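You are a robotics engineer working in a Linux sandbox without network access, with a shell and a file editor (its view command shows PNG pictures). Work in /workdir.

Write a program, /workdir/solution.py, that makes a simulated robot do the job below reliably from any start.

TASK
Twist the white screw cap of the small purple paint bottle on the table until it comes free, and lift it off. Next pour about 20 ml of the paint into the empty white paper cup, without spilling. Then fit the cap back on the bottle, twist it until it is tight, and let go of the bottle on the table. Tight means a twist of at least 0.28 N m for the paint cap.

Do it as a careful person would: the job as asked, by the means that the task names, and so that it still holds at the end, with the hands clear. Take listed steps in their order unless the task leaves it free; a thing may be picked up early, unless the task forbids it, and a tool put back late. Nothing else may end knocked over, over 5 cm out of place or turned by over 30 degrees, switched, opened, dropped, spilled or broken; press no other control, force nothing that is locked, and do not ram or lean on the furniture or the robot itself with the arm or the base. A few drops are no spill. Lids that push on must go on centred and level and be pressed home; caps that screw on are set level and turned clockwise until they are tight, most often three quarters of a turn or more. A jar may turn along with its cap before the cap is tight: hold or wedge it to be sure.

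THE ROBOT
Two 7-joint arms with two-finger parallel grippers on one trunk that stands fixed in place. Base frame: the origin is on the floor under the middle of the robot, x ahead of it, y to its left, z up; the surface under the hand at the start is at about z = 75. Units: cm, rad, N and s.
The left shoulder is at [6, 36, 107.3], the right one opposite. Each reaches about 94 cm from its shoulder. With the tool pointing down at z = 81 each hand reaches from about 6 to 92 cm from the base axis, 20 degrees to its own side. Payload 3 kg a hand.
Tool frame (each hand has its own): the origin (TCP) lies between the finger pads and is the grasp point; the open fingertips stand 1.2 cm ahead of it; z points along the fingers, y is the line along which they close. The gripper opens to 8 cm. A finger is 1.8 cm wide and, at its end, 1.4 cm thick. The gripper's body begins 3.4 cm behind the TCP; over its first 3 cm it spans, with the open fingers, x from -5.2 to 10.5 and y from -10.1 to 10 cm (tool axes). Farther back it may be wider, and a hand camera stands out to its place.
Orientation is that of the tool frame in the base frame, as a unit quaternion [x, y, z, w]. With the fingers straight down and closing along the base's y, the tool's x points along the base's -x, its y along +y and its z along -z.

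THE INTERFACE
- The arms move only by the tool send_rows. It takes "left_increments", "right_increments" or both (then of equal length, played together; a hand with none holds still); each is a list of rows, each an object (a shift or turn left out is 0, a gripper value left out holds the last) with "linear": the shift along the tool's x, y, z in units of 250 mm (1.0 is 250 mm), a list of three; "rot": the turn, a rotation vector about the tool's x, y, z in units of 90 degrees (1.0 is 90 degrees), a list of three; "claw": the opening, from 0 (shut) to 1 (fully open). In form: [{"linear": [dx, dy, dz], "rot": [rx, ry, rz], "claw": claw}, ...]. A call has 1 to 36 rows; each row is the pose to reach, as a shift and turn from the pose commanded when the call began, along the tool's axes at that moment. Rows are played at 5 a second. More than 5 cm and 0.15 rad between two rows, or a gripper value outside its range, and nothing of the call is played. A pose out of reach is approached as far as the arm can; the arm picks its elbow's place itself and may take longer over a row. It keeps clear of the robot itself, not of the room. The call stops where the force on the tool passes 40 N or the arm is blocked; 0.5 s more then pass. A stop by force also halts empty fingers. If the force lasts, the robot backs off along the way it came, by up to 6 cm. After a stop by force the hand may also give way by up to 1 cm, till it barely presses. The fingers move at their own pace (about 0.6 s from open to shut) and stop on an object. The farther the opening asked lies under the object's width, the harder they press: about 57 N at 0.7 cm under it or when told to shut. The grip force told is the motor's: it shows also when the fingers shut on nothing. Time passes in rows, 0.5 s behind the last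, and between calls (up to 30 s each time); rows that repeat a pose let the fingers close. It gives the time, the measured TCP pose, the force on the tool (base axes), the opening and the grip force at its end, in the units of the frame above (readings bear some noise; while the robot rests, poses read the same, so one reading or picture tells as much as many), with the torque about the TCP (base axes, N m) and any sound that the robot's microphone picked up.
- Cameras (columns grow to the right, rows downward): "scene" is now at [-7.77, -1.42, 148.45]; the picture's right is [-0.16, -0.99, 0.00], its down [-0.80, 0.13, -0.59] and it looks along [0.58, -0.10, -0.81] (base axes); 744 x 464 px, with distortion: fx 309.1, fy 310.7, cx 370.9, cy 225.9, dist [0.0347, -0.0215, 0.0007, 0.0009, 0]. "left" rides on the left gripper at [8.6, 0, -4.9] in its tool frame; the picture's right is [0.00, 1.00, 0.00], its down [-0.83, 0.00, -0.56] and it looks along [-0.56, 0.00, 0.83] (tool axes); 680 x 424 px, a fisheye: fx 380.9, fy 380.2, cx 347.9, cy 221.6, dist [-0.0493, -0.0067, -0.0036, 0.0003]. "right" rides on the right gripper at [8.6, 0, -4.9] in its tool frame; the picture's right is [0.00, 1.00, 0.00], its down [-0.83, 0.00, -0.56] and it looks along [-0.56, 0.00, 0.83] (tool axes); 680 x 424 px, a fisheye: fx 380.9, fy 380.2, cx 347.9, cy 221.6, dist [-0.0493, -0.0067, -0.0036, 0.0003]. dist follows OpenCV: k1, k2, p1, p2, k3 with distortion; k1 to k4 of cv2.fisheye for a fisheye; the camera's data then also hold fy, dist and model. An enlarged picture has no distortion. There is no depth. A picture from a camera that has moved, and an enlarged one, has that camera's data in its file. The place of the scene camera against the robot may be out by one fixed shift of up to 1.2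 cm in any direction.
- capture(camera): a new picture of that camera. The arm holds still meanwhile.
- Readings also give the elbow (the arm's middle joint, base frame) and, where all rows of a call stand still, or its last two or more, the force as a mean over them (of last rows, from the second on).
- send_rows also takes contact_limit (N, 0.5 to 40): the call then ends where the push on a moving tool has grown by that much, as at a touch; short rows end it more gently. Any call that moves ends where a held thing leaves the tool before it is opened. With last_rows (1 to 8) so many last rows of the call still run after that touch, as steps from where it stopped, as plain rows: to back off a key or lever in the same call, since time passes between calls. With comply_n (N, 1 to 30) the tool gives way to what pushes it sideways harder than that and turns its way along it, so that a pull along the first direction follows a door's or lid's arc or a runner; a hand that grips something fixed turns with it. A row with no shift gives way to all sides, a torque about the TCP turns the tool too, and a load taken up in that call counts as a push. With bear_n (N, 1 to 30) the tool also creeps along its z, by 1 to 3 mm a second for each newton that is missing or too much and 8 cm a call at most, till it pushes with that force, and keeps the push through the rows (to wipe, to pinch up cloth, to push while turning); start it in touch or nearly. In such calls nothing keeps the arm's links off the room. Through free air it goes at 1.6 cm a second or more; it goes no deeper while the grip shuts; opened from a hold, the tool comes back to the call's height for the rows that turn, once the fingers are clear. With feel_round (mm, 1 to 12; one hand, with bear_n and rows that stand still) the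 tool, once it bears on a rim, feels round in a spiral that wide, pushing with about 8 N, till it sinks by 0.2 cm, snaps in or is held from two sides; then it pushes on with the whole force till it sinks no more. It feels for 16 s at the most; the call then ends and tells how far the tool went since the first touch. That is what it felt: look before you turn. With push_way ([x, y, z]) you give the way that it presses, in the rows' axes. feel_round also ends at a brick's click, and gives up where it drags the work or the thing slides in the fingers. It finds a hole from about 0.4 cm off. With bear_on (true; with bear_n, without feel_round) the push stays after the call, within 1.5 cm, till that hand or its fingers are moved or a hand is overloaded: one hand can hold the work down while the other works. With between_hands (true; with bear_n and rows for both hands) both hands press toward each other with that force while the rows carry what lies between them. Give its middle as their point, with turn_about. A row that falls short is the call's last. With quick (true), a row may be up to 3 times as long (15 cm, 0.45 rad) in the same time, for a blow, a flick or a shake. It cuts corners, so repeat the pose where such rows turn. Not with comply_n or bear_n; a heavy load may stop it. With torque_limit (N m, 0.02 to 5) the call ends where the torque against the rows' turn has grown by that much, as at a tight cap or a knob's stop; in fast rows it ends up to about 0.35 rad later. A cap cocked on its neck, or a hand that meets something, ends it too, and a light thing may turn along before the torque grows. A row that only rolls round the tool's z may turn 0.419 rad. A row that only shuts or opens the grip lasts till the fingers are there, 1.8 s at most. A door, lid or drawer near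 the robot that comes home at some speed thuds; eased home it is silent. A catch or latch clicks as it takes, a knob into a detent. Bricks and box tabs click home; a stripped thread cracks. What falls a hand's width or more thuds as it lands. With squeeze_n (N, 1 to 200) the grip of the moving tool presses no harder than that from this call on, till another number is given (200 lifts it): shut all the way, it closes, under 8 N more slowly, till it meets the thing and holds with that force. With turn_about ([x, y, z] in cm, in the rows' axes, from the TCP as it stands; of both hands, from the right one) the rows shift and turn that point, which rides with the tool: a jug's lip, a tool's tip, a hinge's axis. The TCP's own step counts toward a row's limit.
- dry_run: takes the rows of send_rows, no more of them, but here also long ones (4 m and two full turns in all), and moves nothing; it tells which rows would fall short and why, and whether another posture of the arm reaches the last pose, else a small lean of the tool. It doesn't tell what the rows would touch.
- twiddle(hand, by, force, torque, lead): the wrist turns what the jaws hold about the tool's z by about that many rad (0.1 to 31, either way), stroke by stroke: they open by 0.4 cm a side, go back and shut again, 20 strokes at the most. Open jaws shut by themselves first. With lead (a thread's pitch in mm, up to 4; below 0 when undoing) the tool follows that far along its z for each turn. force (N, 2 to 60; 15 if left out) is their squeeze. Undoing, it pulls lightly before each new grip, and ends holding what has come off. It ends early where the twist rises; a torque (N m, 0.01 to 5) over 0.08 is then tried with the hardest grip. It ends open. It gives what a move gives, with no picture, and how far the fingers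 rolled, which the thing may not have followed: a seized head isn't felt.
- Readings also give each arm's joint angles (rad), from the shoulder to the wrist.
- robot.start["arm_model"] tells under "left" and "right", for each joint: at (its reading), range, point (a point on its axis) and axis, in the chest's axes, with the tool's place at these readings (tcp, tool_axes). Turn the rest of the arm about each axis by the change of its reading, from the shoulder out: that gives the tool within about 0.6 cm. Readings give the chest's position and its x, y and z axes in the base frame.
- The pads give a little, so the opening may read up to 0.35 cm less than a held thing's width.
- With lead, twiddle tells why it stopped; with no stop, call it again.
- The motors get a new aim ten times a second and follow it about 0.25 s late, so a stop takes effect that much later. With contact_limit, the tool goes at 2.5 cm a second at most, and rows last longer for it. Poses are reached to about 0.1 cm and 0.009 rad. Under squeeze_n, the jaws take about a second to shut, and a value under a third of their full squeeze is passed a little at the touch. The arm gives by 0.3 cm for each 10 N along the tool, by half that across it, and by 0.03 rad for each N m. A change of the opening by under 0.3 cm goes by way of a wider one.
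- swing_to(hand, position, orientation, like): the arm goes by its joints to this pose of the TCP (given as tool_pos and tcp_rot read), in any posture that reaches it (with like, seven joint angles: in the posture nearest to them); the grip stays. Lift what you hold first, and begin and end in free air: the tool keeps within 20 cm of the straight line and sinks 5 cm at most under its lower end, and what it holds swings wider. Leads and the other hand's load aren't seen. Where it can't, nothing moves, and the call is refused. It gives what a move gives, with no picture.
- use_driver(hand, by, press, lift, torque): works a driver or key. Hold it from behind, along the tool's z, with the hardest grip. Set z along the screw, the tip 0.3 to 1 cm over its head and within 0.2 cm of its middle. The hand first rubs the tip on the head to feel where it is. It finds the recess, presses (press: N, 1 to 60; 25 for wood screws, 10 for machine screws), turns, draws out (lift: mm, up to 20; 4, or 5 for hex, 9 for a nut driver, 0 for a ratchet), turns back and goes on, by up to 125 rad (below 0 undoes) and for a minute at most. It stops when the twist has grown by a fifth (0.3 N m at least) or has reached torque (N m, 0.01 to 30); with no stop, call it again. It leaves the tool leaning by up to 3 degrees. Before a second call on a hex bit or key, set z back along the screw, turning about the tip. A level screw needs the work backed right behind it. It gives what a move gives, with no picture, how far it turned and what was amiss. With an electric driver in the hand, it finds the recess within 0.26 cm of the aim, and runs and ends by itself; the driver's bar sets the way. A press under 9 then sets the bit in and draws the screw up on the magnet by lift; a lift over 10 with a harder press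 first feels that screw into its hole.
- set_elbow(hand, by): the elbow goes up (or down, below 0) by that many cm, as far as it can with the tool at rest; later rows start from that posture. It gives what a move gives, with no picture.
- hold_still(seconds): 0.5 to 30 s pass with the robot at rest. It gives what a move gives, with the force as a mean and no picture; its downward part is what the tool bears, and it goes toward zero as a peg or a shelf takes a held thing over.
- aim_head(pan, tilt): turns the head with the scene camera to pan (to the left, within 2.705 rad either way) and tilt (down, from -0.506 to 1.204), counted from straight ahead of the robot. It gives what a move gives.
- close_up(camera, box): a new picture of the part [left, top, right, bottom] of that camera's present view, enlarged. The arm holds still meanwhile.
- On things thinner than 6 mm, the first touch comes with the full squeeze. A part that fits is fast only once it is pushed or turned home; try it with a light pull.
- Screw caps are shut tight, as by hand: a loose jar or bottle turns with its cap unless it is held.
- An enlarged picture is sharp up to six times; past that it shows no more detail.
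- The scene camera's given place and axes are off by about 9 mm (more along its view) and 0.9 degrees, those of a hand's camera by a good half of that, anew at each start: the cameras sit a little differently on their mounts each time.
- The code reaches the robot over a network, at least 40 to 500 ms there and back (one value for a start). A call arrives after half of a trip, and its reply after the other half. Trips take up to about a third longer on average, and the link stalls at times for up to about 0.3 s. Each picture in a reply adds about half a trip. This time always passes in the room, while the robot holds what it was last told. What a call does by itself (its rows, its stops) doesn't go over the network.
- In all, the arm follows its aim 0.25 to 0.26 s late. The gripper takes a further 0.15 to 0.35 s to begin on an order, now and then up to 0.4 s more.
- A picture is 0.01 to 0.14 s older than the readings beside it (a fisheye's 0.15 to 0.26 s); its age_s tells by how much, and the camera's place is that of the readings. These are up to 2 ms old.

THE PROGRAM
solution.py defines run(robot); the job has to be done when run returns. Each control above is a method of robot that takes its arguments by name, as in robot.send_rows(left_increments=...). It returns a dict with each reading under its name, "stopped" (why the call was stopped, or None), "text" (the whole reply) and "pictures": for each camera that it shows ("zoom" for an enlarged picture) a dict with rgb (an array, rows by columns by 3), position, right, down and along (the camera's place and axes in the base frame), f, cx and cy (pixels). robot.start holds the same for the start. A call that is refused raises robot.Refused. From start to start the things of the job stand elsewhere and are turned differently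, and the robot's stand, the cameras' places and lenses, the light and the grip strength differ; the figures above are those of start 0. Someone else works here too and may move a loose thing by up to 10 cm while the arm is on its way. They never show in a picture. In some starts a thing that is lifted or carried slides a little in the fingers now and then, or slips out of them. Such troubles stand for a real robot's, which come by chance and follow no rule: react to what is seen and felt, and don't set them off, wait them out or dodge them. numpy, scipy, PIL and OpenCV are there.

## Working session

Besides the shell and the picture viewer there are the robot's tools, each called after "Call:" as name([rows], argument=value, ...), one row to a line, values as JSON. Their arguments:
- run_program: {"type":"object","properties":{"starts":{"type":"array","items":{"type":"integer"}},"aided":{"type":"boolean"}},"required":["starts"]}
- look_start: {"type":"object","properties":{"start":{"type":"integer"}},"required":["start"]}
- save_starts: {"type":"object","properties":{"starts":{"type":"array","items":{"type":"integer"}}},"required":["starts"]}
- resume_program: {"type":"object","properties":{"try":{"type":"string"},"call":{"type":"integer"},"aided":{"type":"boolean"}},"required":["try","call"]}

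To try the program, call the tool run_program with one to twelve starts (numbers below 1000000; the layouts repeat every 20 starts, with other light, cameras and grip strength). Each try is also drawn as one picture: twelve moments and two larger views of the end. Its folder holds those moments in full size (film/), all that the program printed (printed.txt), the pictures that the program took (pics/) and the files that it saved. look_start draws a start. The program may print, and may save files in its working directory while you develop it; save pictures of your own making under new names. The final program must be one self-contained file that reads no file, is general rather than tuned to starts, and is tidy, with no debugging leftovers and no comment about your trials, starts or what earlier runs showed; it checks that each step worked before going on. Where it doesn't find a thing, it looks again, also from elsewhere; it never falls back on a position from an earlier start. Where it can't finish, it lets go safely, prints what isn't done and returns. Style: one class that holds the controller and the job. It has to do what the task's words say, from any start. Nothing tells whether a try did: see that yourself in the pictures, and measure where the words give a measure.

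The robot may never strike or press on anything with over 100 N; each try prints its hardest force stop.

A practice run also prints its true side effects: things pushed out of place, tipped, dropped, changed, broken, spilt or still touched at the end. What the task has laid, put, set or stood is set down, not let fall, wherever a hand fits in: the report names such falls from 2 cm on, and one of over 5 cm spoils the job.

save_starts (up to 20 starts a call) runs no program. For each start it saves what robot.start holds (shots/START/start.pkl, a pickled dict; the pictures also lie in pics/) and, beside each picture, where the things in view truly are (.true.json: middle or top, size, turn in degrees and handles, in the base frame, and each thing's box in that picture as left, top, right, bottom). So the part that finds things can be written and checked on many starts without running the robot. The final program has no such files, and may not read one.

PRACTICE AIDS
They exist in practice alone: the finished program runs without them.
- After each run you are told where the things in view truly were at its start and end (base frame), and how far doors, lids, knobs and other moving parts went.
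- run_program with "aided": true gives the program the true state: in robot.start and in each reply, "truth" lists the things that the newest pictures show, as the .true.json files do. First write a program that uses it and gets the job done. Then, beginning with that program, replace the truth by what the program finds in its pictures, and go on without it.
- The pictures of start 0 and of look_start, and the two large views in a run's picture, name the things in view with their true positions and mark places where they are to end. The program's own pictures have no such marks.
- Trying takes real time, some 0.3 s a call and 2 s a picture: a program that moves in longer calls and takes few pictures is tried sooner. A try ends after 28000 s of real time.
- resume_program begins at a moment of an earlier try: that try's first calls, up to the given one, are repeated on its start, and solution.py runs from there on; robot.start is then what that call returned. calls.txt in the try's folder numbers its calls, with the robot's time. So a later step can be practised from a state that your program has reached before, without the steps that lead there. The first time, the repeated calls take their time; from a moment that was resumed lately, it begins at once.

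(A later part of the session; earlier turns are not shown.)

Call:
run_program(starts=[2,7,13], aided=true)

```text
start 2: the program ran to its end; ended at 228 s after 131 calls; force stops 0; side effects: none; picture: runs/010_start2/film.png
truly, at the start (base frame, cm): paint bottle middle [64.9, 4.7, 79.4], turned 59.0 degrees; paper cup middle [78.1, 11.2, 78.8], turned 171.0 degrees; sifting flap middle [77.3, -25.0, 84.7], turned to -0.0 degrees (shut 0.0, open 100.0); paint cap middle [64.9, 4.7, 83.4], turned 59.0 degrees; craft stick middle [63.5, -27.0, 75.1], turned -78.0 degrees; glitter shaker middle [77.5, -26.2, 79.7], turned -82.0 degrees; paper cup middle [70.0, -36.5, 78.6], turned -90.0 degrees; lamp head middle [91.1, -2.5, 120.6], turned to 0.0 degrees (shut -40.0, open 40.0); sifting flap middle [82.7, -33.3, 84.7], turned to -0.0 degrees (shut 0.0, open 100.0); fabric blossom middle [66.8, 33.8, 75.6], turned -65.0 degrees
truly, at the end (base frame, cm): paint bottle middle [47.2, 0.0, 79.4], turned 53.0 degrees; paper cup middle [78.1, 11.2, 78.8], turned 171.0 degrees; fabric blossom middle [66.9, 40.4, 75.6], turned -90.0 degrees; paper cup middle [70.0, -36.5, 78.6], turned -90.0 degrees; fabric blossom middle [66.8, 33.8, 75.6], turned -65.0 degrees; craft stick middle [63.5, -27.0, 75.1], turned -78.0 degrees; paper plate middle [70.0, 37.2, 75.8], turned -90.0 degrees; fabric blossom middle [73.2, 40.3, 75.6], turned -40.0 degrees; pouring flap middle [77.7, -27.4, 84.7], turned to -0.0 degrees (shut 0.0, open 100.0); sifting flap middle [77.3, -25.0, 84.7], turned to -0.0 degrees (shut 0.0, open 100.0); fabric blossom middle [73.3, 33.9, 75.6], turned -15.0 degrees; tool drawer middle [56.0, 31.0, 66.1], slid to 0.0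 (shut 0.0, open 31.0); pouring flap middle [82.3, -35.7, 84.7], turned to -0.0 degrees (shut 0.0, open 100.0); sifting flap middle [82.7, -33.3, 84.7], turned to -0.0 degrees (shut 0.0, open 100.0); glitter shaker middle [77.5, -26.2, 79.7], turned -82.0 degrees
truly, parts that move: sifting flap turns from 0 (shut) to 100 (open) degrees: -0 at the start, -0 to -0 on the way, -0 at the end; lamp head turns from -40 (shut) to 40 (open) degrees: 0 at the start, 0 to 0 on the way, 0 at the end; sifting flap turns from 0 (shut) to 100 (open) degrees: -0 at the start, -0 to -0 on the way, -0 at the end; pouring flap turns from 0 (shut) to 100 (open) degrees: -0 at the start, -0 to -0 on the way, -0 at the end; tool drawer slides from 0 (shut) to 310 (open) mm: 0 at the start, 0 to 0 on the way, 0 at the end; pouring flap turns from 0 (shut) to 100 (open) degrees: -0 at the start, -0 to -0 on the way, -0 at the end; pouring flap turns from 0 (shut) to 100 (open) degrees: -0 at the start, -0 to -0 on the way, -0 at the end; sifting flap turns from 0 (shut) to 100 (open) degrees: -0 at the start, -0 to -0 on the way, -0 at the end
Setback: the right hand lost what it held.
Poured 18.2 ml.
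Setback: the right hand lost what it held.
The cap is tight: 0.43 N m after 255 degrees.
The job is done.

start 7: the program ran to its end; ended at 219 s after 115 calls; force stops 0; side effects: none; picture: runs/010_start7/film.png
truly, at the start (base frame, cm): paint bottle middle [57.6, -10.1, 79.4], turned 27.0 degrees; paper cup middle [76.6, -9.7, 78.8], turned 2.0 degrees; pouring flap middle [72.7, -27.4, 84.7], turned to -0.0 degrees (shut 0.0, open 100.0); sifting flap middle [72.3, -25.0, 84.7], turned to -0.0 degrees (shut 0.0, open 100.0); pouring flap middle [77.3, -35.7, 84.7], turned to -0.0 degrees (shut 0.0, open 100.0); sifting flap middle [77.7, -33.3, 84.7], turned to -0.0 degrees (shut 0.0, open 100.0); paper cup middle [65.0, -36.5, 78.6], turned -90.0 degrees; glitter shaker middle [72.5, -26.2, 79.7], turned -82.0 degrees; craft stick middle [58.5, -27.0, 75.1], turned -78.0 degrees; paint cap middle [57.6, -10.1, 83.4], turned 27.0 degrees; glitter shaker middle [77.5, -34.5, 79.7], turned -100.0 degrees; sifting flap middle [82.2, -41.3, 84.7], turned to -0.0 degrees (shut 0.0, open 100.0); pouring flap middle [82.8, -43.7, 84.7], turned to -0.0 degrees (shut 0.0, open 100.0); lamp head middle [86.0, -2.5, 120.6], turned to 0.0 degrees (shut -40.0, open 40.0); glitter shaker middle [82.5, -42.5, 79.7], turned -76.0 degrees; fabric blossom middle [61.8, 33.8, 75.6], turned -65.0 degrees
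truly, at the end (base frame, cm): paint bottle middle [47.1, 0.1, 79.4], turned 37.0 degrees; paper cup middle [76.6, -9.7, 78.8], turned 2.0 degrees; paper cup middle [65.0, -36.5, 78.6], turned -90.0 degrees; fabric blossom middle [61.9, 40.4, 75.6], turned -90.0 degrees; fabric blossom middle [61.8, 33.8, 75.6], turned -65.0 degrees; paper plate middle [65.0, 37.2, 75.8], turned -90.0 degrees; craft stick middle [58.5, -27.0, 75.1], turned -78.0 degrees; pouring flap middle [72.7, -27.4, 84.7], turned to -0.0 degrees (shut 0.0, open 100.0); fabric blossom middle [68.2, 40.3, 75.6], turned -40.0 degrees; sifting flap middle [72.3, -25.0, 84.7], turned to -0.0 degrees (shut 0.0, open 100.0); fabric blossom middle [68.3, 33.9, 75.6], turned -15.0 degrees; pouring flap middle [77.3, -35.7, 84.7], turned to -0.0 degrees (shut 0.0, open 100.0); sifting flap middle [77.7, -33.3, 84.7], turned to -0.0 degrees (shut 0.0, open 100.0); glitter shaker middle [72.5, -26.2, 79.7], turned -82.0 degrees; glitter shaker middle [77.5, -34.5, 79.7], turned -100.0 degrees; sifting flap middle [82.2, -41.3, 84.7], turned to -0.0 degrees (shut 0.0, open 100.0)
truly, parts that move: pouring flap turns from 0 (shut) to 100 (open) degrees: -0 at the start, -0 to -0 on the way, -0 at the end; sifting flap turns from 0 (shut) to 100 (open) degrees: -0 at the start, -0 to -0 on the way, -0 at the end; pouring flap turns from 0 (shut) to 100 (open) degrees: -0 at the start, -0 to -0 on the way, -0 at the end; sifting flap turns from 0 (shut) to 100 (open) degrees: -0 at the start, -0 to -0 on the way, -0 at the end; sifting flap turns from 0 (shut) to 100 (open) degrees: -0 at the start, -0 to -0 on the way, -0 at the end; pouring flap turns from 0 (shut) to 100 (open) degrees: -0 at the start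, -0 to -0 on the way, -0 at the end; lamp head turns from -40 (shut) to 40 (open) degrees: 0 at the start, 0 to 0 on the way, 0 at the end; sifting flap turns from 0 (shut) to 100 (open) degrees: -0 at the start, -0 to -0 on the way, -0 at the end
Poured 18.3 ml.
The cap is tight: 0.46 N m after 254 degrees.
The job is done.

start 13: the program ran to its end; ended at 245 s after 119 calls; force stops 0; side effects: none; picture: runs/010_start13/film.png
truly, at the start (base frame, cm): paint bottle middle [61.0, 0.2, 79.4], turned 98.0 degrees; paper cup middle [84.4, 13.6, 78.8], turned -86.0 degrees; paint cap middle [61.0, 0.2, 83.4], turned 98.0 degrees; fabric blossom middle [66.8, 33.8, 75.6], turned -65.0 degrees; paper plate middle [70.0, 37.2, 75.8], turned -90.0 degrees; fabric blossom middle [73.3, 33.9, 75.6], turned -15.0 degrees; fabric blossom middle [66.9, 40.4, 75.6], turned -90.0 degrees; fabric blossom middle [73.2, 40.3, 75.6], turned -40.0 degrees; sifting flap middle [77.3, -25.0, 84.7], turned to -0.0 degrees (shut 0.0, open 100.0); pouring flap middle [77.7, -27.4, 84.7], turned to -0.0 degrees (shut 0.0, open 100.0); craft stick middle [63.5, -27.0, 75.1], turned -78.0 degrees; lamp head middle [91.1, -2.5, 120.6], turned to 0.0 degrees (shut -40.0, open 40.0); glitter shaker middle [77.5, -26.2, 79.7], turned -82.0 degrees
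truly, at the end (base frame, cm): paint bottle middle [47.1, 0.0, 79.4], turned 92.0 degrees; paper cup middle [84.4, 13.6, 78.8], turned -86.0 degrees; fabric blossom middle [66.9, 40.4, 75.6], turned -90.0 degrees; paper cup middle [70.0, -36.5, 78.6], turned -90.0 degrees; fabric blossom middle [66.8, 33.8, 75.6], turned -65.0 degrees; craft stick middle [63.5, -27.0, 75.1], turned -78.0 degrees; paper plate middle [70.0, 37.2, 75.8], turned -90.0 degrees; fabric blossom middle [73.2, 40.3, 75.6], turned -40.0 degrees; supply drawer middle [56.0, -41.0, 66.1], slid to 0.0 (shut 0.0, open 31.0); pouring flap middle [77.7, -27.4, 84.7], turned to -0.0 degrees (shut 0.0, open 100.0); fabric blossom middle [73.3, 33.9, 75.6], turned -15.0 degrees; sifting flap middle [77.3, -25.0, 84.7], turned to -0.0 degrees (shut 0.0, open 100.0); tool drawer middle [56.0, 31.0, 66.1], slid to 0.0 (shut 0.0, open 31.0); pouring flap middle [82.3, -35.7, 84.7], turned to -0.0 degrees (shut 0.0, open 100.0); sifting flap middle [82.7, -33.3, 84.7], turned to -0.0 degrees (shut 0.0, open 100.0); glitter shaker middle [77.5, -26.2, 79.7], turned -82.0 degrees
truly, parts that move: sifting flap turns from 0 (shut) to 100 (open) degrees: -0 at the start, -0 to -0 on the way, -0 at the end; pouring flap turns from 0 (shut) to 100 (open) degrees: -0 at the start, -0 to -0 on the way, -0 at the end; lamp head turns from -40 (shut) to 40 (open) degrees: 0 at the start, 0 to 0 on the way, 0 at the end; pouring flap turns from 0 (shut) to 100 (open) degrees: -0 at the start, -0 to -0 on the way, -0 at the end; sifting flap turns from 0 (shut) to 100 (open) degrees: -0 at the start, -0 to -0 on the way, -0 at the end; pouring flap turns from 0 (shut) to 100 (open) degrees: -0 at the start, -0 to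 -0 on the way, -0 at the end; sifting flap turns from 0 (shut) to 100 (open) degrees: -0 at the start, -0 to -0 on the way, -0 at the end; lamp button slides from 0 (shut) to 3 (open) mm: -0 at the start, -0 to -0 on the way, -0 at the end
Poured 20.3 ml.
The cap is tight: 0.49 N m after 254 degrees.
The job is done.
```

```bash
cd /workdir; cut -c1-260 runs/010_start2/log.txt
```

```text
1 2.8 sightings/park/move r [45.04, -42.0, 106.01] q [ 0.  -0.5 -0.2  2.6 -0.1  1.  -0.1] w 8.0 8.01 F [0.2, 0.6, -0.1] T 0.03 
2 5.0 sightings/park/move l [44.92, 41.94, 105.87] q [ 0.  -0.5 -0.2  2.6 -0.1  1.  -0.1] w 8.0 8.01 F [0.5, 0.7, 0.0] T -0.02 
3 6.2 open_bottle/look_for/sightings r [45.04, -42.0, 106.01] q [ 0.  -0.5 -0.2  2.6 -0.1  1.  -0.1] w 8.0 8.01 F [0.6, -0.2, -0.5] T 0.01 
4 7.2 open_bottle/look_for/sightings r [45.04, -42.0, 106.01] q [ 0.  -0.5 -0.2  2.6 -0.1  1.  -0.1] w 8.0 8.01 F [-0.1, -0.2, 0.2] T 0.02 
5 7.2 PIC sightings [('bottle', [64.9, 4.7, 79.4], 0), ('cup', [78.1, 11.2, 78.8], 0)]
   FIT find_cup paper cup [ 69.59 -36.54  75.27] [0. 0. 1.] d [ 0.09 -0.04  0.02] 0.92  ERR [ -8.51 -47.74   0.02]
   FIT find_cup paper cup [92.54 -4.55 75.28] [0. 0. 1.] d [ 0.04 -0.05  0.03] 0.87  ERR [ 14.44 -15.75   0.03]
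   FIT find_cup paper cup [77.55 12.09 75.26] [0. 0. 1.] d [0.05 0.09 0.01] 0.68  ERR [-0.55  0.89  0.01]
   FIT find_cup paper cup [ 80.13 -26.85  75.25] [0. 0. 1.] d [-0.37  0.15 -0.  ] 0.51  ERR [  2.03 -38.05  -0.  ]
   FIT find_cup paper cup [ 85.97 -35.99  75.24] [0. 0. 1.] d [-0.03  0.01 -0.01] 0.45  ERR [  7.87 -47.19  -0.01]
   FIT find_cup paper cup [65.3  31.45 75.23] [0. 0. 1.] d [-0.2  -0.05 -0.02] 0.34  ERR [-12.8   20.25  -0.02]
   FIT find_cup paper cup [ 91.05 -37.87  75.26] [0. 0. 1.] d [0.05 0.13 0.01] 0.35  ERR [ 12.95 -49.07   0.01]
   FIT find_cup paper cup [71.15 27.2  75.26] [0. 0. 1.] d [0.15 0.2  0.01] 0.34  ERR [-6.95 16.    0.01]
6 9.9 sightings/park/move r [45.04, -42.0, 106.01] q [ 0.  -0.5 -0.2  2.6 -0.1  1.  -0.1] w 8.0 8.01 F [0.7, 0.4, 0.4] T -0.01 
7 11.3 sightings/park/move l [45.02, 42.02, 106.09] q [ 0.  -0.5 -0.2  2.6 -0.1  1.  -0.1] w 8.0 8.01 F [-0.4, 0.8, -0.1] T -0.03 
8 12.4 fetch_bottle/look_for/sightings r [45.04, -42.0, 106.01] q [ 0.  -0.5 -0.2  2.6 -0.1  1.  -0.1] w 8.0 8.01 F [0.0, -0.1, -0.3] T 0.03 
9 13.4 fetch_bottle/look_for/sightings r [45.04, -42.0, 106.01] q [ 0.  -0.5 -0.2  2.6 -0.1  1.  -0.1] w 8.0 8.01 F [0.3, 0.6, -0.3] T 0.04 
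10 13.4 PIC sightings [('bottle', [64.9, 4.7, 79.4], 0), ('cup', [78.1, 11.2, 78.8], 0)]
11 15.5 turn_holder/park/move l [45.02, 42.04, 105.97] q [ 0.  -0.5 -0.2  2.6 -0.1  1.  -0.1] w 8.0 8.01 F [-0.3, 0.5, 0.5] T -0.04 
12 19.7 fetch_bottle/turn_holder/swing l [45.07, 42.04, 105.97] q [-0.2  0.2 -0.5  2.3  1.1  2.  -2.6] w 8.0 8.01 F [0.1, 0.3, 0.1] T 0.0 
13 23.9 fetch_bottle/survey_bottle/move r [63.98, 5.47, 99.97] q [ 0.5  0.6  0.2  1.4 -0.1  1.1 -0.5] w 8.0 8.01 F [0.0, -0.1, -0.2] T 0.0 
14 23.9 PIC survey_bottle [('bottle', [64.9, 4.7, 79.4], 0), ('cup', [78.1, 11.2, 78.8], 0), ('cap', [64.9, 4.7, 83.4], 0)]
15 26.6 fetch_bottle/survey_bottle/move r [64.92, 4.59, 87.96] q [ 0.4  0.8  0.3  1.5 -0.2  0.9 -1.1] w 8.0 8.01 F [-0.2, 1.0, -1.0] T 0.0 
16 26.6 PIC survey_bottle [('bottle', [64.9, 4.7, 79.4], 0), ('cup', [78.1, 11.2, 78.8], 0), ('cap', [64.9, 4.7, 83.4], 0)]
17 30.5 fetch_bottle/survey_bottle/move r [65.1, 4.46, 88.04] q [ 0.6  0.7 -0.   1.5  0.   0.9  0.2] w 8.0 8.01 F [0.0, 0.5, 0.3] T 0.0 
18 30.5 PIC survey_bottle [('bottle', [64.9, 4.7, 79.4], 0), ('cup', [78.1, 11.2, 78.8], 0), ('cap', [64.9, 4.7, 83.4], 0)]
19 34.4 fetch_bottle/survey_bottle/move r [64.93, 4.96, 87.97] q [ 0.8  0.8 -0.3  1.5  0.2  0.9  1.6] w 8.0 8.01 F [0.1, 1.0, -0.4] T 0.0 
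20 34.4 PIC survey_bottle [('bottle', [64.9, 4.7, 79.4], 0), ('cup', [78.1, 11.2, 78.8], 0), ('cap', [64.9, 4.7, 83.4], 0)]
   FIT survey_bottle paint bottle [64.94  4.66 75.  ] [0. 0. 1.] d [-0.06  0.16  0.  ] 0.82 [-0.12 -0.14  1.    0.    0.    0.  ] ERR [ 0.04 -0.04  0.  ]
21 37.2 fetch_bottle/pick_up/move r [65.01, 4.63, 87.08] q [ 0.8  0.8 -0.3  1.5  0.2  0.9  1.6] w 8.0 8.01 F [-0.5, -0.2, 1.1] T 0.04 
22 39.4 fetch_bottle/pick_up/touch r [64.91, 4.7, 84.3] q [ 0.8  0.8 -0.3  1.5  0.2  0.9  1.6] w 8.0 8.01 F [0.2, 0.5, -0.4] T 0.0 
23 39.4 PIC pick_up [('bottle', [64.9, 4.7, 79.4], 0), ('cup', [78.1, 11.2, 78.8], 0), ('cap', [64.9, 4.7, 83.4], 0)]
   FIT pick_up paint bottle [64.93  4.68 75.  ] [0. 0. 1.] d [-0.01  0.02  0.  ] 0.81  ERR [ 0.03 -0.02  0.  ]
24 41.0 fetch_bottle/pick_up/move r [64.88, 4.7, 83.96] q [ 0.8  0.8 -0.3  1.5  0.2  0.9  1.6] w 8.0 8.01 F [-0.3, -0.5, 0.5] T -0.02 
25 42.5 fetch_bottle/pick_up/grip r [64.88, 4.7, 83.96] q [ 0.8  0.8 -0.3  1.5  0.2  0.9  1.6] w 2.58 8.01 F [1.1, 0.0, -0.1] T 0.02 
26 44.1 pick_up/shift/move r [64.96, 4.67, 85.84] q [ 0.8  0.8 -0.3  1.5  0.2  0.9  1.6] w 2.58 8.01 F [-0.4, 0.8, 0.1] T 0.01 
27 47.5 open_bottle/hold_bottle/move r [46.88, 0.03, 93.59] q [ 1.   0.2 -0.3  2.2  0.1  0.7  1.8] w 2.58 8.01 F [-0.1, 1.0, -1.5] T 0.02 
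28 49.6 hold_bottle/draw_holder_back/move l [46.91, 28.21, 99.61] q [-0.1  0.2 -0.3  2.5  1.3  1.8 -2.7] w 2.58 8.01 F [-0.1, 0.1, 0.2] T 0.01 
29 52.2 open_bottle/hold_bottle/move l [46.98, 7.94, 88.31] q [ 0.2  0.5 -0.   2.4  1.8  1.5 -2.9] w 2.58 8.01 F [0.1, 0.5, -0.5] T -0.01 
30 52.2 PIC check_top_grip [('bottle', [46.9, 0.1, 89.0], 0), ('cup', [78.1, 11.2, 78.8], 0), ('cap', [46.9, 0.1, 93.0], 0)]
   FIT check_top_grip paint bottle [46.98  0.07 84.61] [-0.01 -0.01  1.  ] d [ 0.   -0.01  0.  ] 0.72  ERR [ 0.06 -0.05  0.01]
31 54.2 open_bottle/hold_bottle/move l [47.19, -0.03, 88.78] q [ 0.3  0.5  0.1  2.3  1.9  1.4 -2.9] w 2.58 8.01 F [0.5, -0.2, -0.6] T -0.02 
32 55.4 open_bottle/hold_bottle/move l [46.97, -0.02, 88.62] q [ 0.3  0.5  0.1  2.3  1.9  1.4 -2.9] w 2.58 8.01 F [-0.3, 0.2, -0.5] T -0.03 
33 57.0 open_bottle/hold_bottle/grip l [46.96, -0.02, 88.6] q [ 0.3  0.5  0.1  2.3  1.9  1.4 -2.9] w 2.58 3.16 F [-0.4, 0.4, -1.1] T 0.02 
34 64.8 open_bottle/unscrew/roll r [46.93, 0.05, 93.76] q [ 0.7  0.2  0.   2.2 -0.   0.7 -1.8] w 2.58 3.16 F [-0.1, 0.0, 0.8] T 0.01 
35 68.9 open_bottle/unscrew/roll r [46.94, 0.09, 93.89] q [ 0.5  0.2  0.2  2.2 -0.1  0.8 -3.5] w 2.58 3.16 F [-1.1, 0.1, -0.2] T 0.04 
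36 71.1 open_bottle/unscrew/touch r [46.92, 0.1, 95.43] q [ 0.5  0.1  0.2  2.2 -0.   0.8 -3.5] w 2.58 3.16 F [0.2, 0.8, 0.0] T 0.04 
37 72.5 rise/shift/move r [46.89, 0.08, 96.94] q [ 0.5  0.1  0.2  2.2 -0.   0.8 -3.5] w 2.58 3.16 F [1.2, -1.3, -0.4] T -0.04 
38 77.8 pour/lay_cap_down/move r [46.93, -16.1, 97.01] q [ 0.3 -0.1  0.1  2.5  0.   0.8 -1.1] w 2.57 3.16 F [-0.4, 0.0, 0.7] T 0.0 
39 79.2 lay_cap_down/set_down/move r [47.11, -16.09, 97.02] q [ 0.3 -0.1  0.1  2.5  0.   0.8 -1.1] w 2.57 3.16 F [-0.3, -0.7, 0.1] T 0.0 
40 81.8 lay_cap_down/set_down/move r [47.04, -16.0, 80.13] q [ 0.4  0.3  0.   2.5 -0.   0.3 -1.1] w 0.0 3.16 F [0.7, -0.2, -0.8] T 0.01 stopped in row 11 (right hand): the held thing left the tool; the commanded pose
41 83.2 pour/release r [47.03, -16.07, 80.2] q [ 0.4  0.3  0.   2.5 -0.   0.3 -1.1] w 3.96 3.16 F [0.0, -0.6, -1.1] T 0.0 
42 85.4 rise/shift/move r [47.12, -15.95, 96.88] q [ 0.4 -0.1  0.   2.5  0.   0.8 -1.1] w 3.96 3.16 F [0.0, 0.9, -1.1] T -0.01 
43 86.5 pour/release r [47.12, -15.95, 96.88] q [ 0.4 -0.1  0.   2.5  0.   0.8 -1.1] w 8.0 3.16 F [-0.7, 0.0, -1.0] T 0.01 
44 88.3 rise/shift/move l [46.94, -0.05, 92.99] q [ 0.3  0.4  0.1  2.4  1.9  1.4 -2.8] w 8.0 3.16 F [0.4, 0.0, 0.4] T 0.01 
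45 92.5 pour/draw_holder_back/move l [47.12, 28.15, 99.44] q [-0.1  0.2 -0.3  2.5  1.3  1.8 -2.7] w 8.0 3.14 F [0.4, 0.5, -0.5] T -0.02 
46 97.5 pour/watch_cup/move r [75.43, -2.36, 97.25] q [-0.   0.7  0.5  1.7 -0.6  0.1 -3.1] w 8.0 3.14 F [-0.3, 1.1, -0.3] T 0.01 
47 97.5 PIC watch_cup [('bottle', [47.1, 28.1, 99.8], 1), ('cup', [78.1, 11.2, 78.8], 0)]
   FIT find_cup paper cup [78.14 11.2  75.26] [0. 0. 1.] d [0.09 0.11 0.01] 0.62  ERR [ 0.04 -0.    0.01]
48 99.3 pour/watch_cup/move r [76.04, -3.15, 91.07] q [ 0.   0.8  0.4  1.7 -0.6  0.1 -3. ] w 8.0 3.14 F [0.0, 0.5, -0.3] T 0.01 
49 99.3 PIC watch_cup [('bottle', [47.1, 28.1, 99.8], 1), ('cup', [78.1, 11.2, 78.8], 0)]
   FIT find_cup paper cup [78.14 11.21 75.24] [0. 0. 1.] d [ 0.    0.01 -0.01] 0.64  ERR [ 0.04  0.01 -0.01]
   FIT find_cup paper cup [92.7  -5.27 75.21] [0. 0. 1.] d [ 0.06 -0.47 -0.04] 0.88  ERR [ 14.6  -16.47  -0.04]
50 104.5 pour/move l [80.47, 17.48, 91.55] q [ 0.3  0.7 -0.2  1.6  1.3  0.6 -2.5] w 8.0 3.14 F [0.3, 0.7, -0.5] T 0.0 
51 106.3 pour/move l [79.46, 15.07, 86.44] q [ 0.4  0.8 -0.2  1.6  1.4  0.6 -2.6] w 8.0 3.14 F [0.3, 1.0, -0.7] T -0.03 
52 106.3 PIC pour [('bottle', [79.3, 14.8, 86.6], 60), ('cup', [78.1, 11.2, 78.8], 0)]
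   FIT check_holder paint bottle [80.12 17.94 84.13] [-0.23 -0.81  0.54] d [-0.51 -0.43 -0.41] 0.66  ERR [-0.21 -0.41 -0.09]
53 106.3 PIC measure_paint [('bottle', [79.3, 14.8, 86.6], 60), ('cup', [78.1, 11.2, 78.8], 0)]
   VOL 0.0 floor 0.32 tilt 57.2
54 107.9 pour/dose/tip l [79.58, 15.65, 85.53] q [ 0.5  0.8 -0.2  1.6  1.3  0.3 -2.6] w 8.0 3.14 F [0.2, 1.0, -0.9] T 0.0 
55 107.9 PIC measure_paint [('bottle', [79.5, 15.2, 85.6], 78), ('cup', [78.1, 11.2, 78.8], 0)]
   VOL 0.0 floor 0.32 tilt 75.1
56 108.9 pour/dose/tip l [79.61, 15.48, 85.22] q [ 0.6  0.8 -0.3  1.6  1.2  0.3 -2.6] w 8.0 3.14 F [0.2, -0.2, -0.5] T 0.04 
57 108.9 PIC measure_paint [('bottle', [79.5, 15.1, 85.3], 82), ('cup', [78.1, 11.2, 78.8], 0)]
   VOL 6.6 floor 0.32 tilt 79.3
58 109.9 pour/dose/tip l [79.55, 15.52, 85.22] q [ 0.6  0.8 -0.3  1.6  1.2  0.3 -2.6] w 8.0 3.13 F [0.0, 0.5, -1.4] T 0.02 
59 109.9 PIC measure_paint [('bottle', [79.4, 15.2, 85.3], 83), ('cup', [78.1, 11.2, 78.8], 0)]
   VOL 8.7 floor 0.32 tilt 79.8
60 110.8 pour/dose/tip l [79.53, 15.38, 85.39] q [ 0.6  0.8 -0.3  1.6  1.2  0.3 -2.6] w 8.0 3.13 F [-0.9, 1.4, 0.1] T 0.03 
61 110.8 PIC measure_paint [('bottle', [79.4, 15.0, 85.4], 84), ('cup', [78.1, 11.2, 78.8], 0)]
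   VOL 9.0 floor 0.32 tilt 81.1
62 111.8 pour/dose/tip l [79.58, 15.58, 85.27] q [ 0.6  0.8 -0.3  1.6  1.2  0.3 -2.5] w 8.0 3.13 F [-0.8, -0.5, -1.0] T -0.03 
63 111.8 PIC measure_paint [('bottle', [79.5, 15.2, 85.3], 85), ('cup', [78.1, 11.2, 78.8], 0)]
   VOL 10.9 floor 0.32 tilt 81.8
64 112.8 pour/dose/tip l [79.58, 15.45, 85.47] q [ 0.6  0.8 -0.3  1.6  1.2  0.2 -2.5] w 8.0 3.13 F [-0.6, -0.4, -0.2] T 0.02 
65 112.8 PIC measure_paint [('bottle', [79.5, 15.1, 85.5], 86), ('cup', [78.1, 11.2, 78.8], 0)]
   VOL 13.2 floor 0.32 tilt 82.4
66 113.7 pour/dose/tip l [79.5, 15.46, 85.55] q [ 0.6  0.8 -0.3  1.6  1.2  0.2 -2.5] w 8.0 3.13 F [0.0, 0.8, -0.3] T -0.01 
67 113.7 PIC measure_paint [('bottle', [79.4, 15.1, 85.6], 87), ('cup', [78.1, 11.2, 78.8], 0)]
   VOL 14.2 floor 0.32 tilt 83.7
68 114.7 pour/dose/tip l [79.5, 15.46, 85.53] q [ 0.6  0.8 -0.3  1.6  1.2  0.2 -2.5] w 8.0 3.13 F [0.5, -0.2, -1.7] T 0.02 
69 114.7 PIC measure_paint [('bottle', [79.4, 15.1, 85.6], 87), ('cup', [78.1, 11.2, 78.8], 0)]
   VOL 17.9 floor 0.32 tilt 83.8
70 116.4 pour/dose/tip l [79.53, 15.31, 86.6] q [ 0.4  0.8 -0.2  1.6  1.4  0.6 -2.6] w 8.0 3.13 F [-0.3, -0.4, -0.4] T 0.03 
71 119.0 pour/dose r [76.03, -3.17, 91.07] q [ 0.   0.8  0.4  1.7 -0.6  0.1 -3. ] w 8.0 3.13 F [-0.3, 0.2, 0.1] T 0.04 
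72 119.0 PIC measure_paint [('bottle', [79.4, 15.0, 86.8], 61), ('cup', [78.1, 11.2, 78.8], 0)]
   VOL 18.2 floor 0.32 tilt 57.6
73 120.7 rise/shift/move r [76.08, -3.22, 97.11] q [-0.1  0.7  0.5  1.7 -0.6  0.2 -3.1] w 8.0 3.13 F [-0.2, -0.6, -0.1] T 0.0 
74 125.7 fetch_cap/draw_holder_back/move l [46.9, 28.11, 99.14] q [-0.1  0.2 -0.2  2.5  1.3  1.8 -2.7] w 8.0 3.13 F [0.0, -0.2, -0.7] T 0.0 
75 130.7 close_bottle/fetch_cap/move r [46.93, -13.98, 98.37] q [ 0.4 -0.1  0.   2.5  0.   0.8 -1.1] w 8.0 3.13 F [-0.1, 0.7, 0.3] T -0.02 
76 130.7 PIC fetch_cap [('bottle', [46.9, 28.1, 99.5], 0), ('cup', [78.1, 11.2, 78.8], 0), ('cap', [47.1, -15.9, 75.7], 0)]
77 133.2 close_bottle/fetch_cap/move r [46.88, -15.86, 89.95] q [ 0.4  0.   0.   2.5 -0.   0.6 -1.1] w 8.0 3.13 F [0.0, 0.0, 0.6] T 0.0 
78 133.2 PIC fetch_cap [('bottle', [46.9, 28.1, 99.5], 0), ('cup', [78.1, 11.2, 78.8], 0), ('cap', [47.1, -15.9, 75.7], 0)]
79 135.2 close_bottle/fetch_cap/move r [47.29, -15.9, 82.0] q [ 0.4  0.3  0.   2.5 -0.   0.4 -1.1] w 8.0 3.13 F [-0.3, -0.1, -0.5] T 0.02 
80 135.2 PIC fetch_cap [('bottle', [46.9, 28.1, 99.5], 0), ('cup', [78.1, 11.2, 78.8], 0), ('cap', [47.1, -15.9, 75.7], 0)]
   FIT fetch_cap paint cap [ 47.1  -15.94  67.38] [0. 0. 1.] d [-0.1  -0.04  0.  ] 0.83  ERR [-0.   -0.04  0.08]
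81 136.9 fetch_cap/pick_up/move r [47.15, -16.03, 79.46] q [ 0.4  0.3  0.   2.5 -0.   0.3 -1.1] w 8.0 3.13 F [0.7, -0.4, 0.1] T 0.03 
82 139.1 fetch_cap/pick_up/touch r [46.99, -15.93, 76.7] q [ 0.4  0.4  0.   2.5 -0.   0.2 -1.1] w 8.0 3.13 F [0.2, 0.6, -0.8] T -0.05 
83 139.1 PIC pick_up [('bottle', [46.9, 28.1, 99.5], 0), ('cup', [78.1, 11.2, 78.8], 0), ('cap', [47.1, -15.9, 75.7], 0)]
   FIT pick_up paint cap [ 47.12 -15.98  67.38] [0. 0. 1.] d [ 0.02 -0.04  0.  ] 0.66  ERR [ 0.02 -0.08  0.08]
84 140.6 fetch_cap/pick_up/move r [47.12, -15.94, 76.35] q [ 0.4  0.4  0.   2.5 -0.   0.2 -1.1] w 8.0 3.13 F [-1.0, 0.0, -0.4] T -0.01 
85 142.2 fetch_cap/pick_up/grip r [47.12, -15.94, 76.35] q [ 0.4  0.4  0.   2.5 -0.   0.2 -1.1] w 2.61 3.13 F [-0.6, -0.3, 0.0] T -0.02 
86 143.8 pick_up/shift/move r [47.12, -15.98, 78.45] q [ 0.4  0.4  0.   2.5 -0.   0.3 -1.1] w 2.61 3.13 F [-1.0, -0.1, -0.5] T -0.03 
87 145.1 seat_cap/meet_at_station/move r [47.03, -16.0, 78.44] q [ 0.4  0.4  0.   2.5 -0.   0.3 -1.1] w 0.0 3.13 F [0.4, -0.1, -0.3] T 0.02 
88 146.7 close_bottle/fetch_cap/release r [47.03, -16.0, 78.44] q [ 0.4  0.4  0.   2.5 -0.   0.3 -1.1] w 7.98 3.13 F [-0.3, -0.6, 0.5] T -0.01 
89 149.1 rise/shift/move r [47.1, -15.84, 96.77] q [ 0.4 -0.1  0.1  2.5  0.   0.8 -1.1] w 7.98 3.13 F [0.5, 0.3, -0.6] T -0.02 
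90 150.5 fetch_cap/draw_holder_back/move l [46.99, 27.97, 99.55] q [-0.1  0.2 -0.2  2.5  1.3  1.8 -2.7] w 7.98 3.13 F [-1.2, 0.4, 0.0] T -0.04 
91 151.8 close_bottle/fetch_cap/move r [47.05, -14.15, 98.59] q [ 0.4 -0.1  0.1  2.5  0.   0.8 -1.1] w 7.98 3.13 F [0.1, -0.8, 0.4] T 0.01 
92 151.8 PIC fetch_cap [('bottle', [47.0, 28.0, 99.9], 1), ('cup', [78.1, 11.2, 78.8], 0), ('cap', [46.7, -15.6, 75.7], 0)]
93 154.4 close_bottle/fetch_cap/move r [46.51, -15.81, 89.93] q [ 0.4  0.   0.1  2.6 -0.   0.6 -1.1] w 7.98 3.13 F [0.4, -0.3, 0.2] T -0.01 
94 154.4 PIC fetch_cap [('bottle', [47.1, 28.0, 99.9], 1), ('cup', [78.1, 11.2, 78.8], 0), ('cap', [46.7, -15.6, 75.7], 0)]
95 156.4 close_bottle/fetch_cap/move r [46.87, -15.45, 82.15] q [ 0.4  0.2  0.   2.5  0.   0.4 -1.1] w 7.98 3.13 F [0.4, -0.1, 0.3] T 0.0 
96 156.4 PIC fetch_cap [('bottle', [47.0, 28.0, 99.9], 1), ('cup', [78.1, 11.2, 78.8], 0), ('cap', [46.7, -15.6, 75.7], 0)]
   FIT fetch_cap paint cap [ 46.78 -15.7   67.38] [0. 0. 1.] d [-0.12 -0.1   0.  ] 0.81  ERR [ 0.08 -0.1   0.08]
97 158.1 fetch_cap/pick_up/move r [46.79, -15.55, 79.27] q [ 0.5  0.3  0.   2.5 -0.   0.3 -1.1] w 7.98 3.13 F [-0.1, -0.1, 0.2] T -0.03 
98 160.3 fetch_cap/pick_up/touch r [46.8, -15.74, 76.79] q [ 0.4  0.4  0.   2.5 -0.   0.2 -1.1] w 7.98 3.13 F [-0.5, 0.9, 0.1] T -0.04 
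99 160.3 PIC pick_up [('bottle', [47.1, 28.0, 99.9], 1), ('cup', [78.1, 11.2, 78.8], 0), ('cap', [46.7, -15.6, 75.7], 0)]
   FIT pick_up paint cap [ 46.8  -15.68  67.38] [0. 0. 1.] d [0.02 0.02 0.  ] 0.66  ERR [ 0.1  -0.08  0.08]
100 161.9 fetch_cap/pick_up/move r [46.8, -15.73, 76.4] q [ 0.4  0.4  0.   2.5 -0.   0.2 -1.1] w 7.98 3.13 F [-0.4, 0.4, -0.1] T -0.02 
101 163.2 fetch_cap/pick_up/grip r [46.79, -15.73, 76.4] q [ 0.4  0.4  0.   2.5 -0.   0.2 -1.1] w 2.6 3.13 F [0.5, -0.5, -0.6] T 0.02 
102 164.8 pick_up/shift/move r [46.69, -15.75, 78.38] q [ 0.4  0.4  0.   2.5 -0.   0.3 -1.1] w 2.6 3.13 F [-0.3, -0.1, 0.0] T -0.01 
103 166.2 seat_cap/meet_at_station/move r [47.06, -16.01, 78.36] q [ 0.4  0.4  0.   2.5 -0.   0.3 -1.1] w 2.6 3.13 F [0.3, -0.5, -0.3] T -0.02 
104 170.4 seat_cap/meet_at_station/move l [47.67, 0.3, 88.27] q [ 0.2  0.5  0.1  2.3  1.9  1.4 -2.9] w 2.6 3.1 F [-0.4, -0.7, 0.5] T 0.02 
105 173.5 rise/shift/move r [47.07, -16.0, 97.44] q [ 0.4 -0.1  0.   2.5  0.   0.8 -1.1] w 2.6 3.1 F [-0.6, 0.2, 0.2] T 0.0 
106 176.5 meet_at_station/over_bottle/move r [48.11, 0.04, 97.59] q [ 0.5  0.2  0.2  2.1  0.   0.9 -0.9] w 2.6 3.1 F [-1.2, 0.2, 0.5] T 0.02 
107 176.5 PIC meet_at_station [('bottle', [47.7, 0.3, 88.6], 1), ('cup', [78.1, 11.2, 78.8], 0), ('cap', [48.1, 0.2, 97.0], 4)]
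108 180.4 meet_at_station/over_bottle/move r [48.0, 0.2, 97.71] q [ 0.4  0.2  0.3  2.1 -0.   0.9 -2.4] w 2.59 3.1 F [-1.0, 0.8, 0.0] T 0.01 
109 180.4 PIC meet_at_station [('bottle', [47.7, 0.3, 88.6], 1), ('cup', [78.1, 11.2, 78.8], 0), ('cap', [47.8, 0.2, 97.1], 4)]
   FIT check_holder paint bottle [47.63  0.3  84.22] [ 0.01 -0.01  1.  ] d [ 0.56  0.23 -0.36] 0.62  ERR [-0.02 -0.03  0.02]
110 183.9 seat_cap/over_bottle/move r [47.76, 0.22, 96.26] q [ 0.3  0.2  0.4  2.2 -0.1  0.8 -3.5] w 2.59 3.1 F [0.5, 0.2, -0.4] T 0.02 
111 183.9 PIC check_top_grip [('bottle', [47.7, 0.3, 88.6], 1), ('cup', [78.1, 11.2, 78.8], 0), ('cap', [47.7, 0.1, 95.6], 1)]
   FIT check_top_grip paint cap [47.61  0.14 87.26] [0.01 0.   1.  ] d [-0.02 -0.04  0.02] 0.39  ERR [0.02 0.05 0.06]
112 185.5 seat_cap/over_bottle/move r [47.79, 0.28, 94.96] q [ 0.3  0.2  0.4  2.2 -0.1  0.8 -3.5] w 2.59 3.1 F [-1.0, -1.4, 0.0] T -0.01 
113 187.7 close_bottle/seat_cap/touch r [47.82, 0.26, 94.32] q [ 0.4  0.2  0.3  2.2 -0.1  0.8 -3.5] w 2.59 3.1 F [0.4, -0.3, 0.5] T -0.05 stopped in row 8 (right hand): the force on the tool changed by as much as was a
   GAP 1.2
114 192.1 close_bottle/seat_cap r [47.74, 0.4, 93.38] q [ 0.4  0.2  0.3  2.2 -0.1  0.7 -3.5] w 2.59 3.1 F [0.9, 0.4, 0.6] T 0.01 stopped in row 3 (right hand): it sank and bears again, or is held from two side
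   GAP 0.38
115 200.0 close_bottle/screw_on/roll r [47.67, 0.37, 93.11] q [ 0.7  0.2  0.   2.2  0.   0.7 -0. ] w 2.59 3.1 F [-1.6, -3.0, 1.0] T 0.02 
116 202.6 close_bottle/screw_on/roll r [47.62, 0.46, 93.16] q [ 0.8  0.2 -0.1  2.2  0.1  0.7  0.8] w 2.59 3.1 F [0.3, 0.5, 0.7] T -0.18 stopped in row 10 (right hand): the torque grew by the amount asked; the command
117 203.4 close_bottle/screw_on/roll r [47.62, 0.47, 93.15] q [ 0.8  0.2 -0.1  2.2  0.1  0.7  0.9] w 2.59 3.1 F [0.5, -0.4, -1.8] T 0.11 
118 204.3 close_bottle/screw_on/roll r [47.62, 0.48, 93.14] q [ 0.8  0.2 -0.1  2.2  0.1  0.7  0.9] w 2.59 3.1 F [1.6, -0.3, -0.2] T 0.33 
119 205.0 close_bottle/screw_on/roll r [47.59, 0.5, 93.13] q [ 0.8  0.2 -0.1  2.2  0.1  0.7  1. ] w 2.59 3.1 F [-0.2, 0.7, 0.1] T 0.35 
120 205.9 close_bottle/screw_on/roll r [47.61, 0.44, 93.17] q [ 0.8  0.2 -0.1  2.2  0.1  0.7  1. ] w 2.59 3.1 F [-0.5, -0.1, -1.4] T 0.46 
121 207.3 stand_bottle/release l [47.69, 0.44, 88.07] q [ 0.2  0.5  0.1  2.3  1.9  1.4 -2.9] w 2.59 7.99 F [0.3, 0.1, -0.2] T 0.03 
122 209.5 stand_bottle/shift/move l [47.6, 14.4, 88.1] q [ 0.1  0.5 -0.   2.4  1.6  1.6 -2.9] w 2.59 7.99 F [-0.3, 0.9, 0.5] T 0.01 
123 211.8 stand_bottle/draw_holder_back/move l [47.18, 28.12, 99.45] q [-0.1  0.2 -0.2  2.5  1.3  1.8 -2.7] w 2.59 7.99 F [-0.3, 0.3, 0.6] T 0.04 
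124 213.2 stand_bottle/set_down/move r [46.9, 0.17, 93.18] q [ 0.9  0.2 -0.1  2.2  0.1  0.7  1. ] w 2.59 7.99 F [-0.9, 0.6, 0.0] T -0.01 
125 215.2 stand_bottle/set_down/move r [46.96, -0.05, 85.58] q [ 0.8  0.3 -0.1  2.2  0.1  0.6  1. ] w 2.59 7.99 F [-0.3, 0.2, -1.3] T 0.0 
126 217.8 stand_bottle/set_down/touch r [47.04, 0.09, 84.08] q [ 0.8  0.4 -0.1  2.2  0.1  0.5  1. ] w 2.59 7.99 F [-0.7, 0.0, 1.4] T 0.01 stopped in row 11 (right hand): the force on the tool changed by as much as was 
127 219.4 stand_bottle/set_down/release r [47.04, 0.09, 84.08] q [ 0.8  0.4 -0.1  2.2  0.1  0.5  1. ] w 8.0 7.99 F [-0.2, 0.4, 0.5] T 0.02 
128 221.4 rise/shift/move r [46.81, 0.2, 97.05] q [ 0.8  0.1 -0.1  2.2  0.   0.8  1. ] w 8.0 7.99 F [1.0, -0.4, 0.1] T -0.03 
129 221.4 PIC stand_bottle [('bottle', [47.2, 0.0, 79.4], 0), ('cup', [78.1, 11.2, 78.8], 0), ('cap', [47.2, 0.0, 83.4], 0)]
130 225.5 withdraw/park/move r [45.15, -42.14, 106.1] q [ 0.5 -0.5 -0.6  2.5 -0.3  1.1  0.1] w 8.0 7.99 F [0.4, 0.6, -0.4] T 0.02 
131 227.8 withdraw/park/move l [44.94, 41.89, 106.08] q [-0.3  0.1 -0.4  2.3  1.1  2.  -2.6] w 8.0 7.99 F [0.3, -0.4, 0.0] T -0.02 
```

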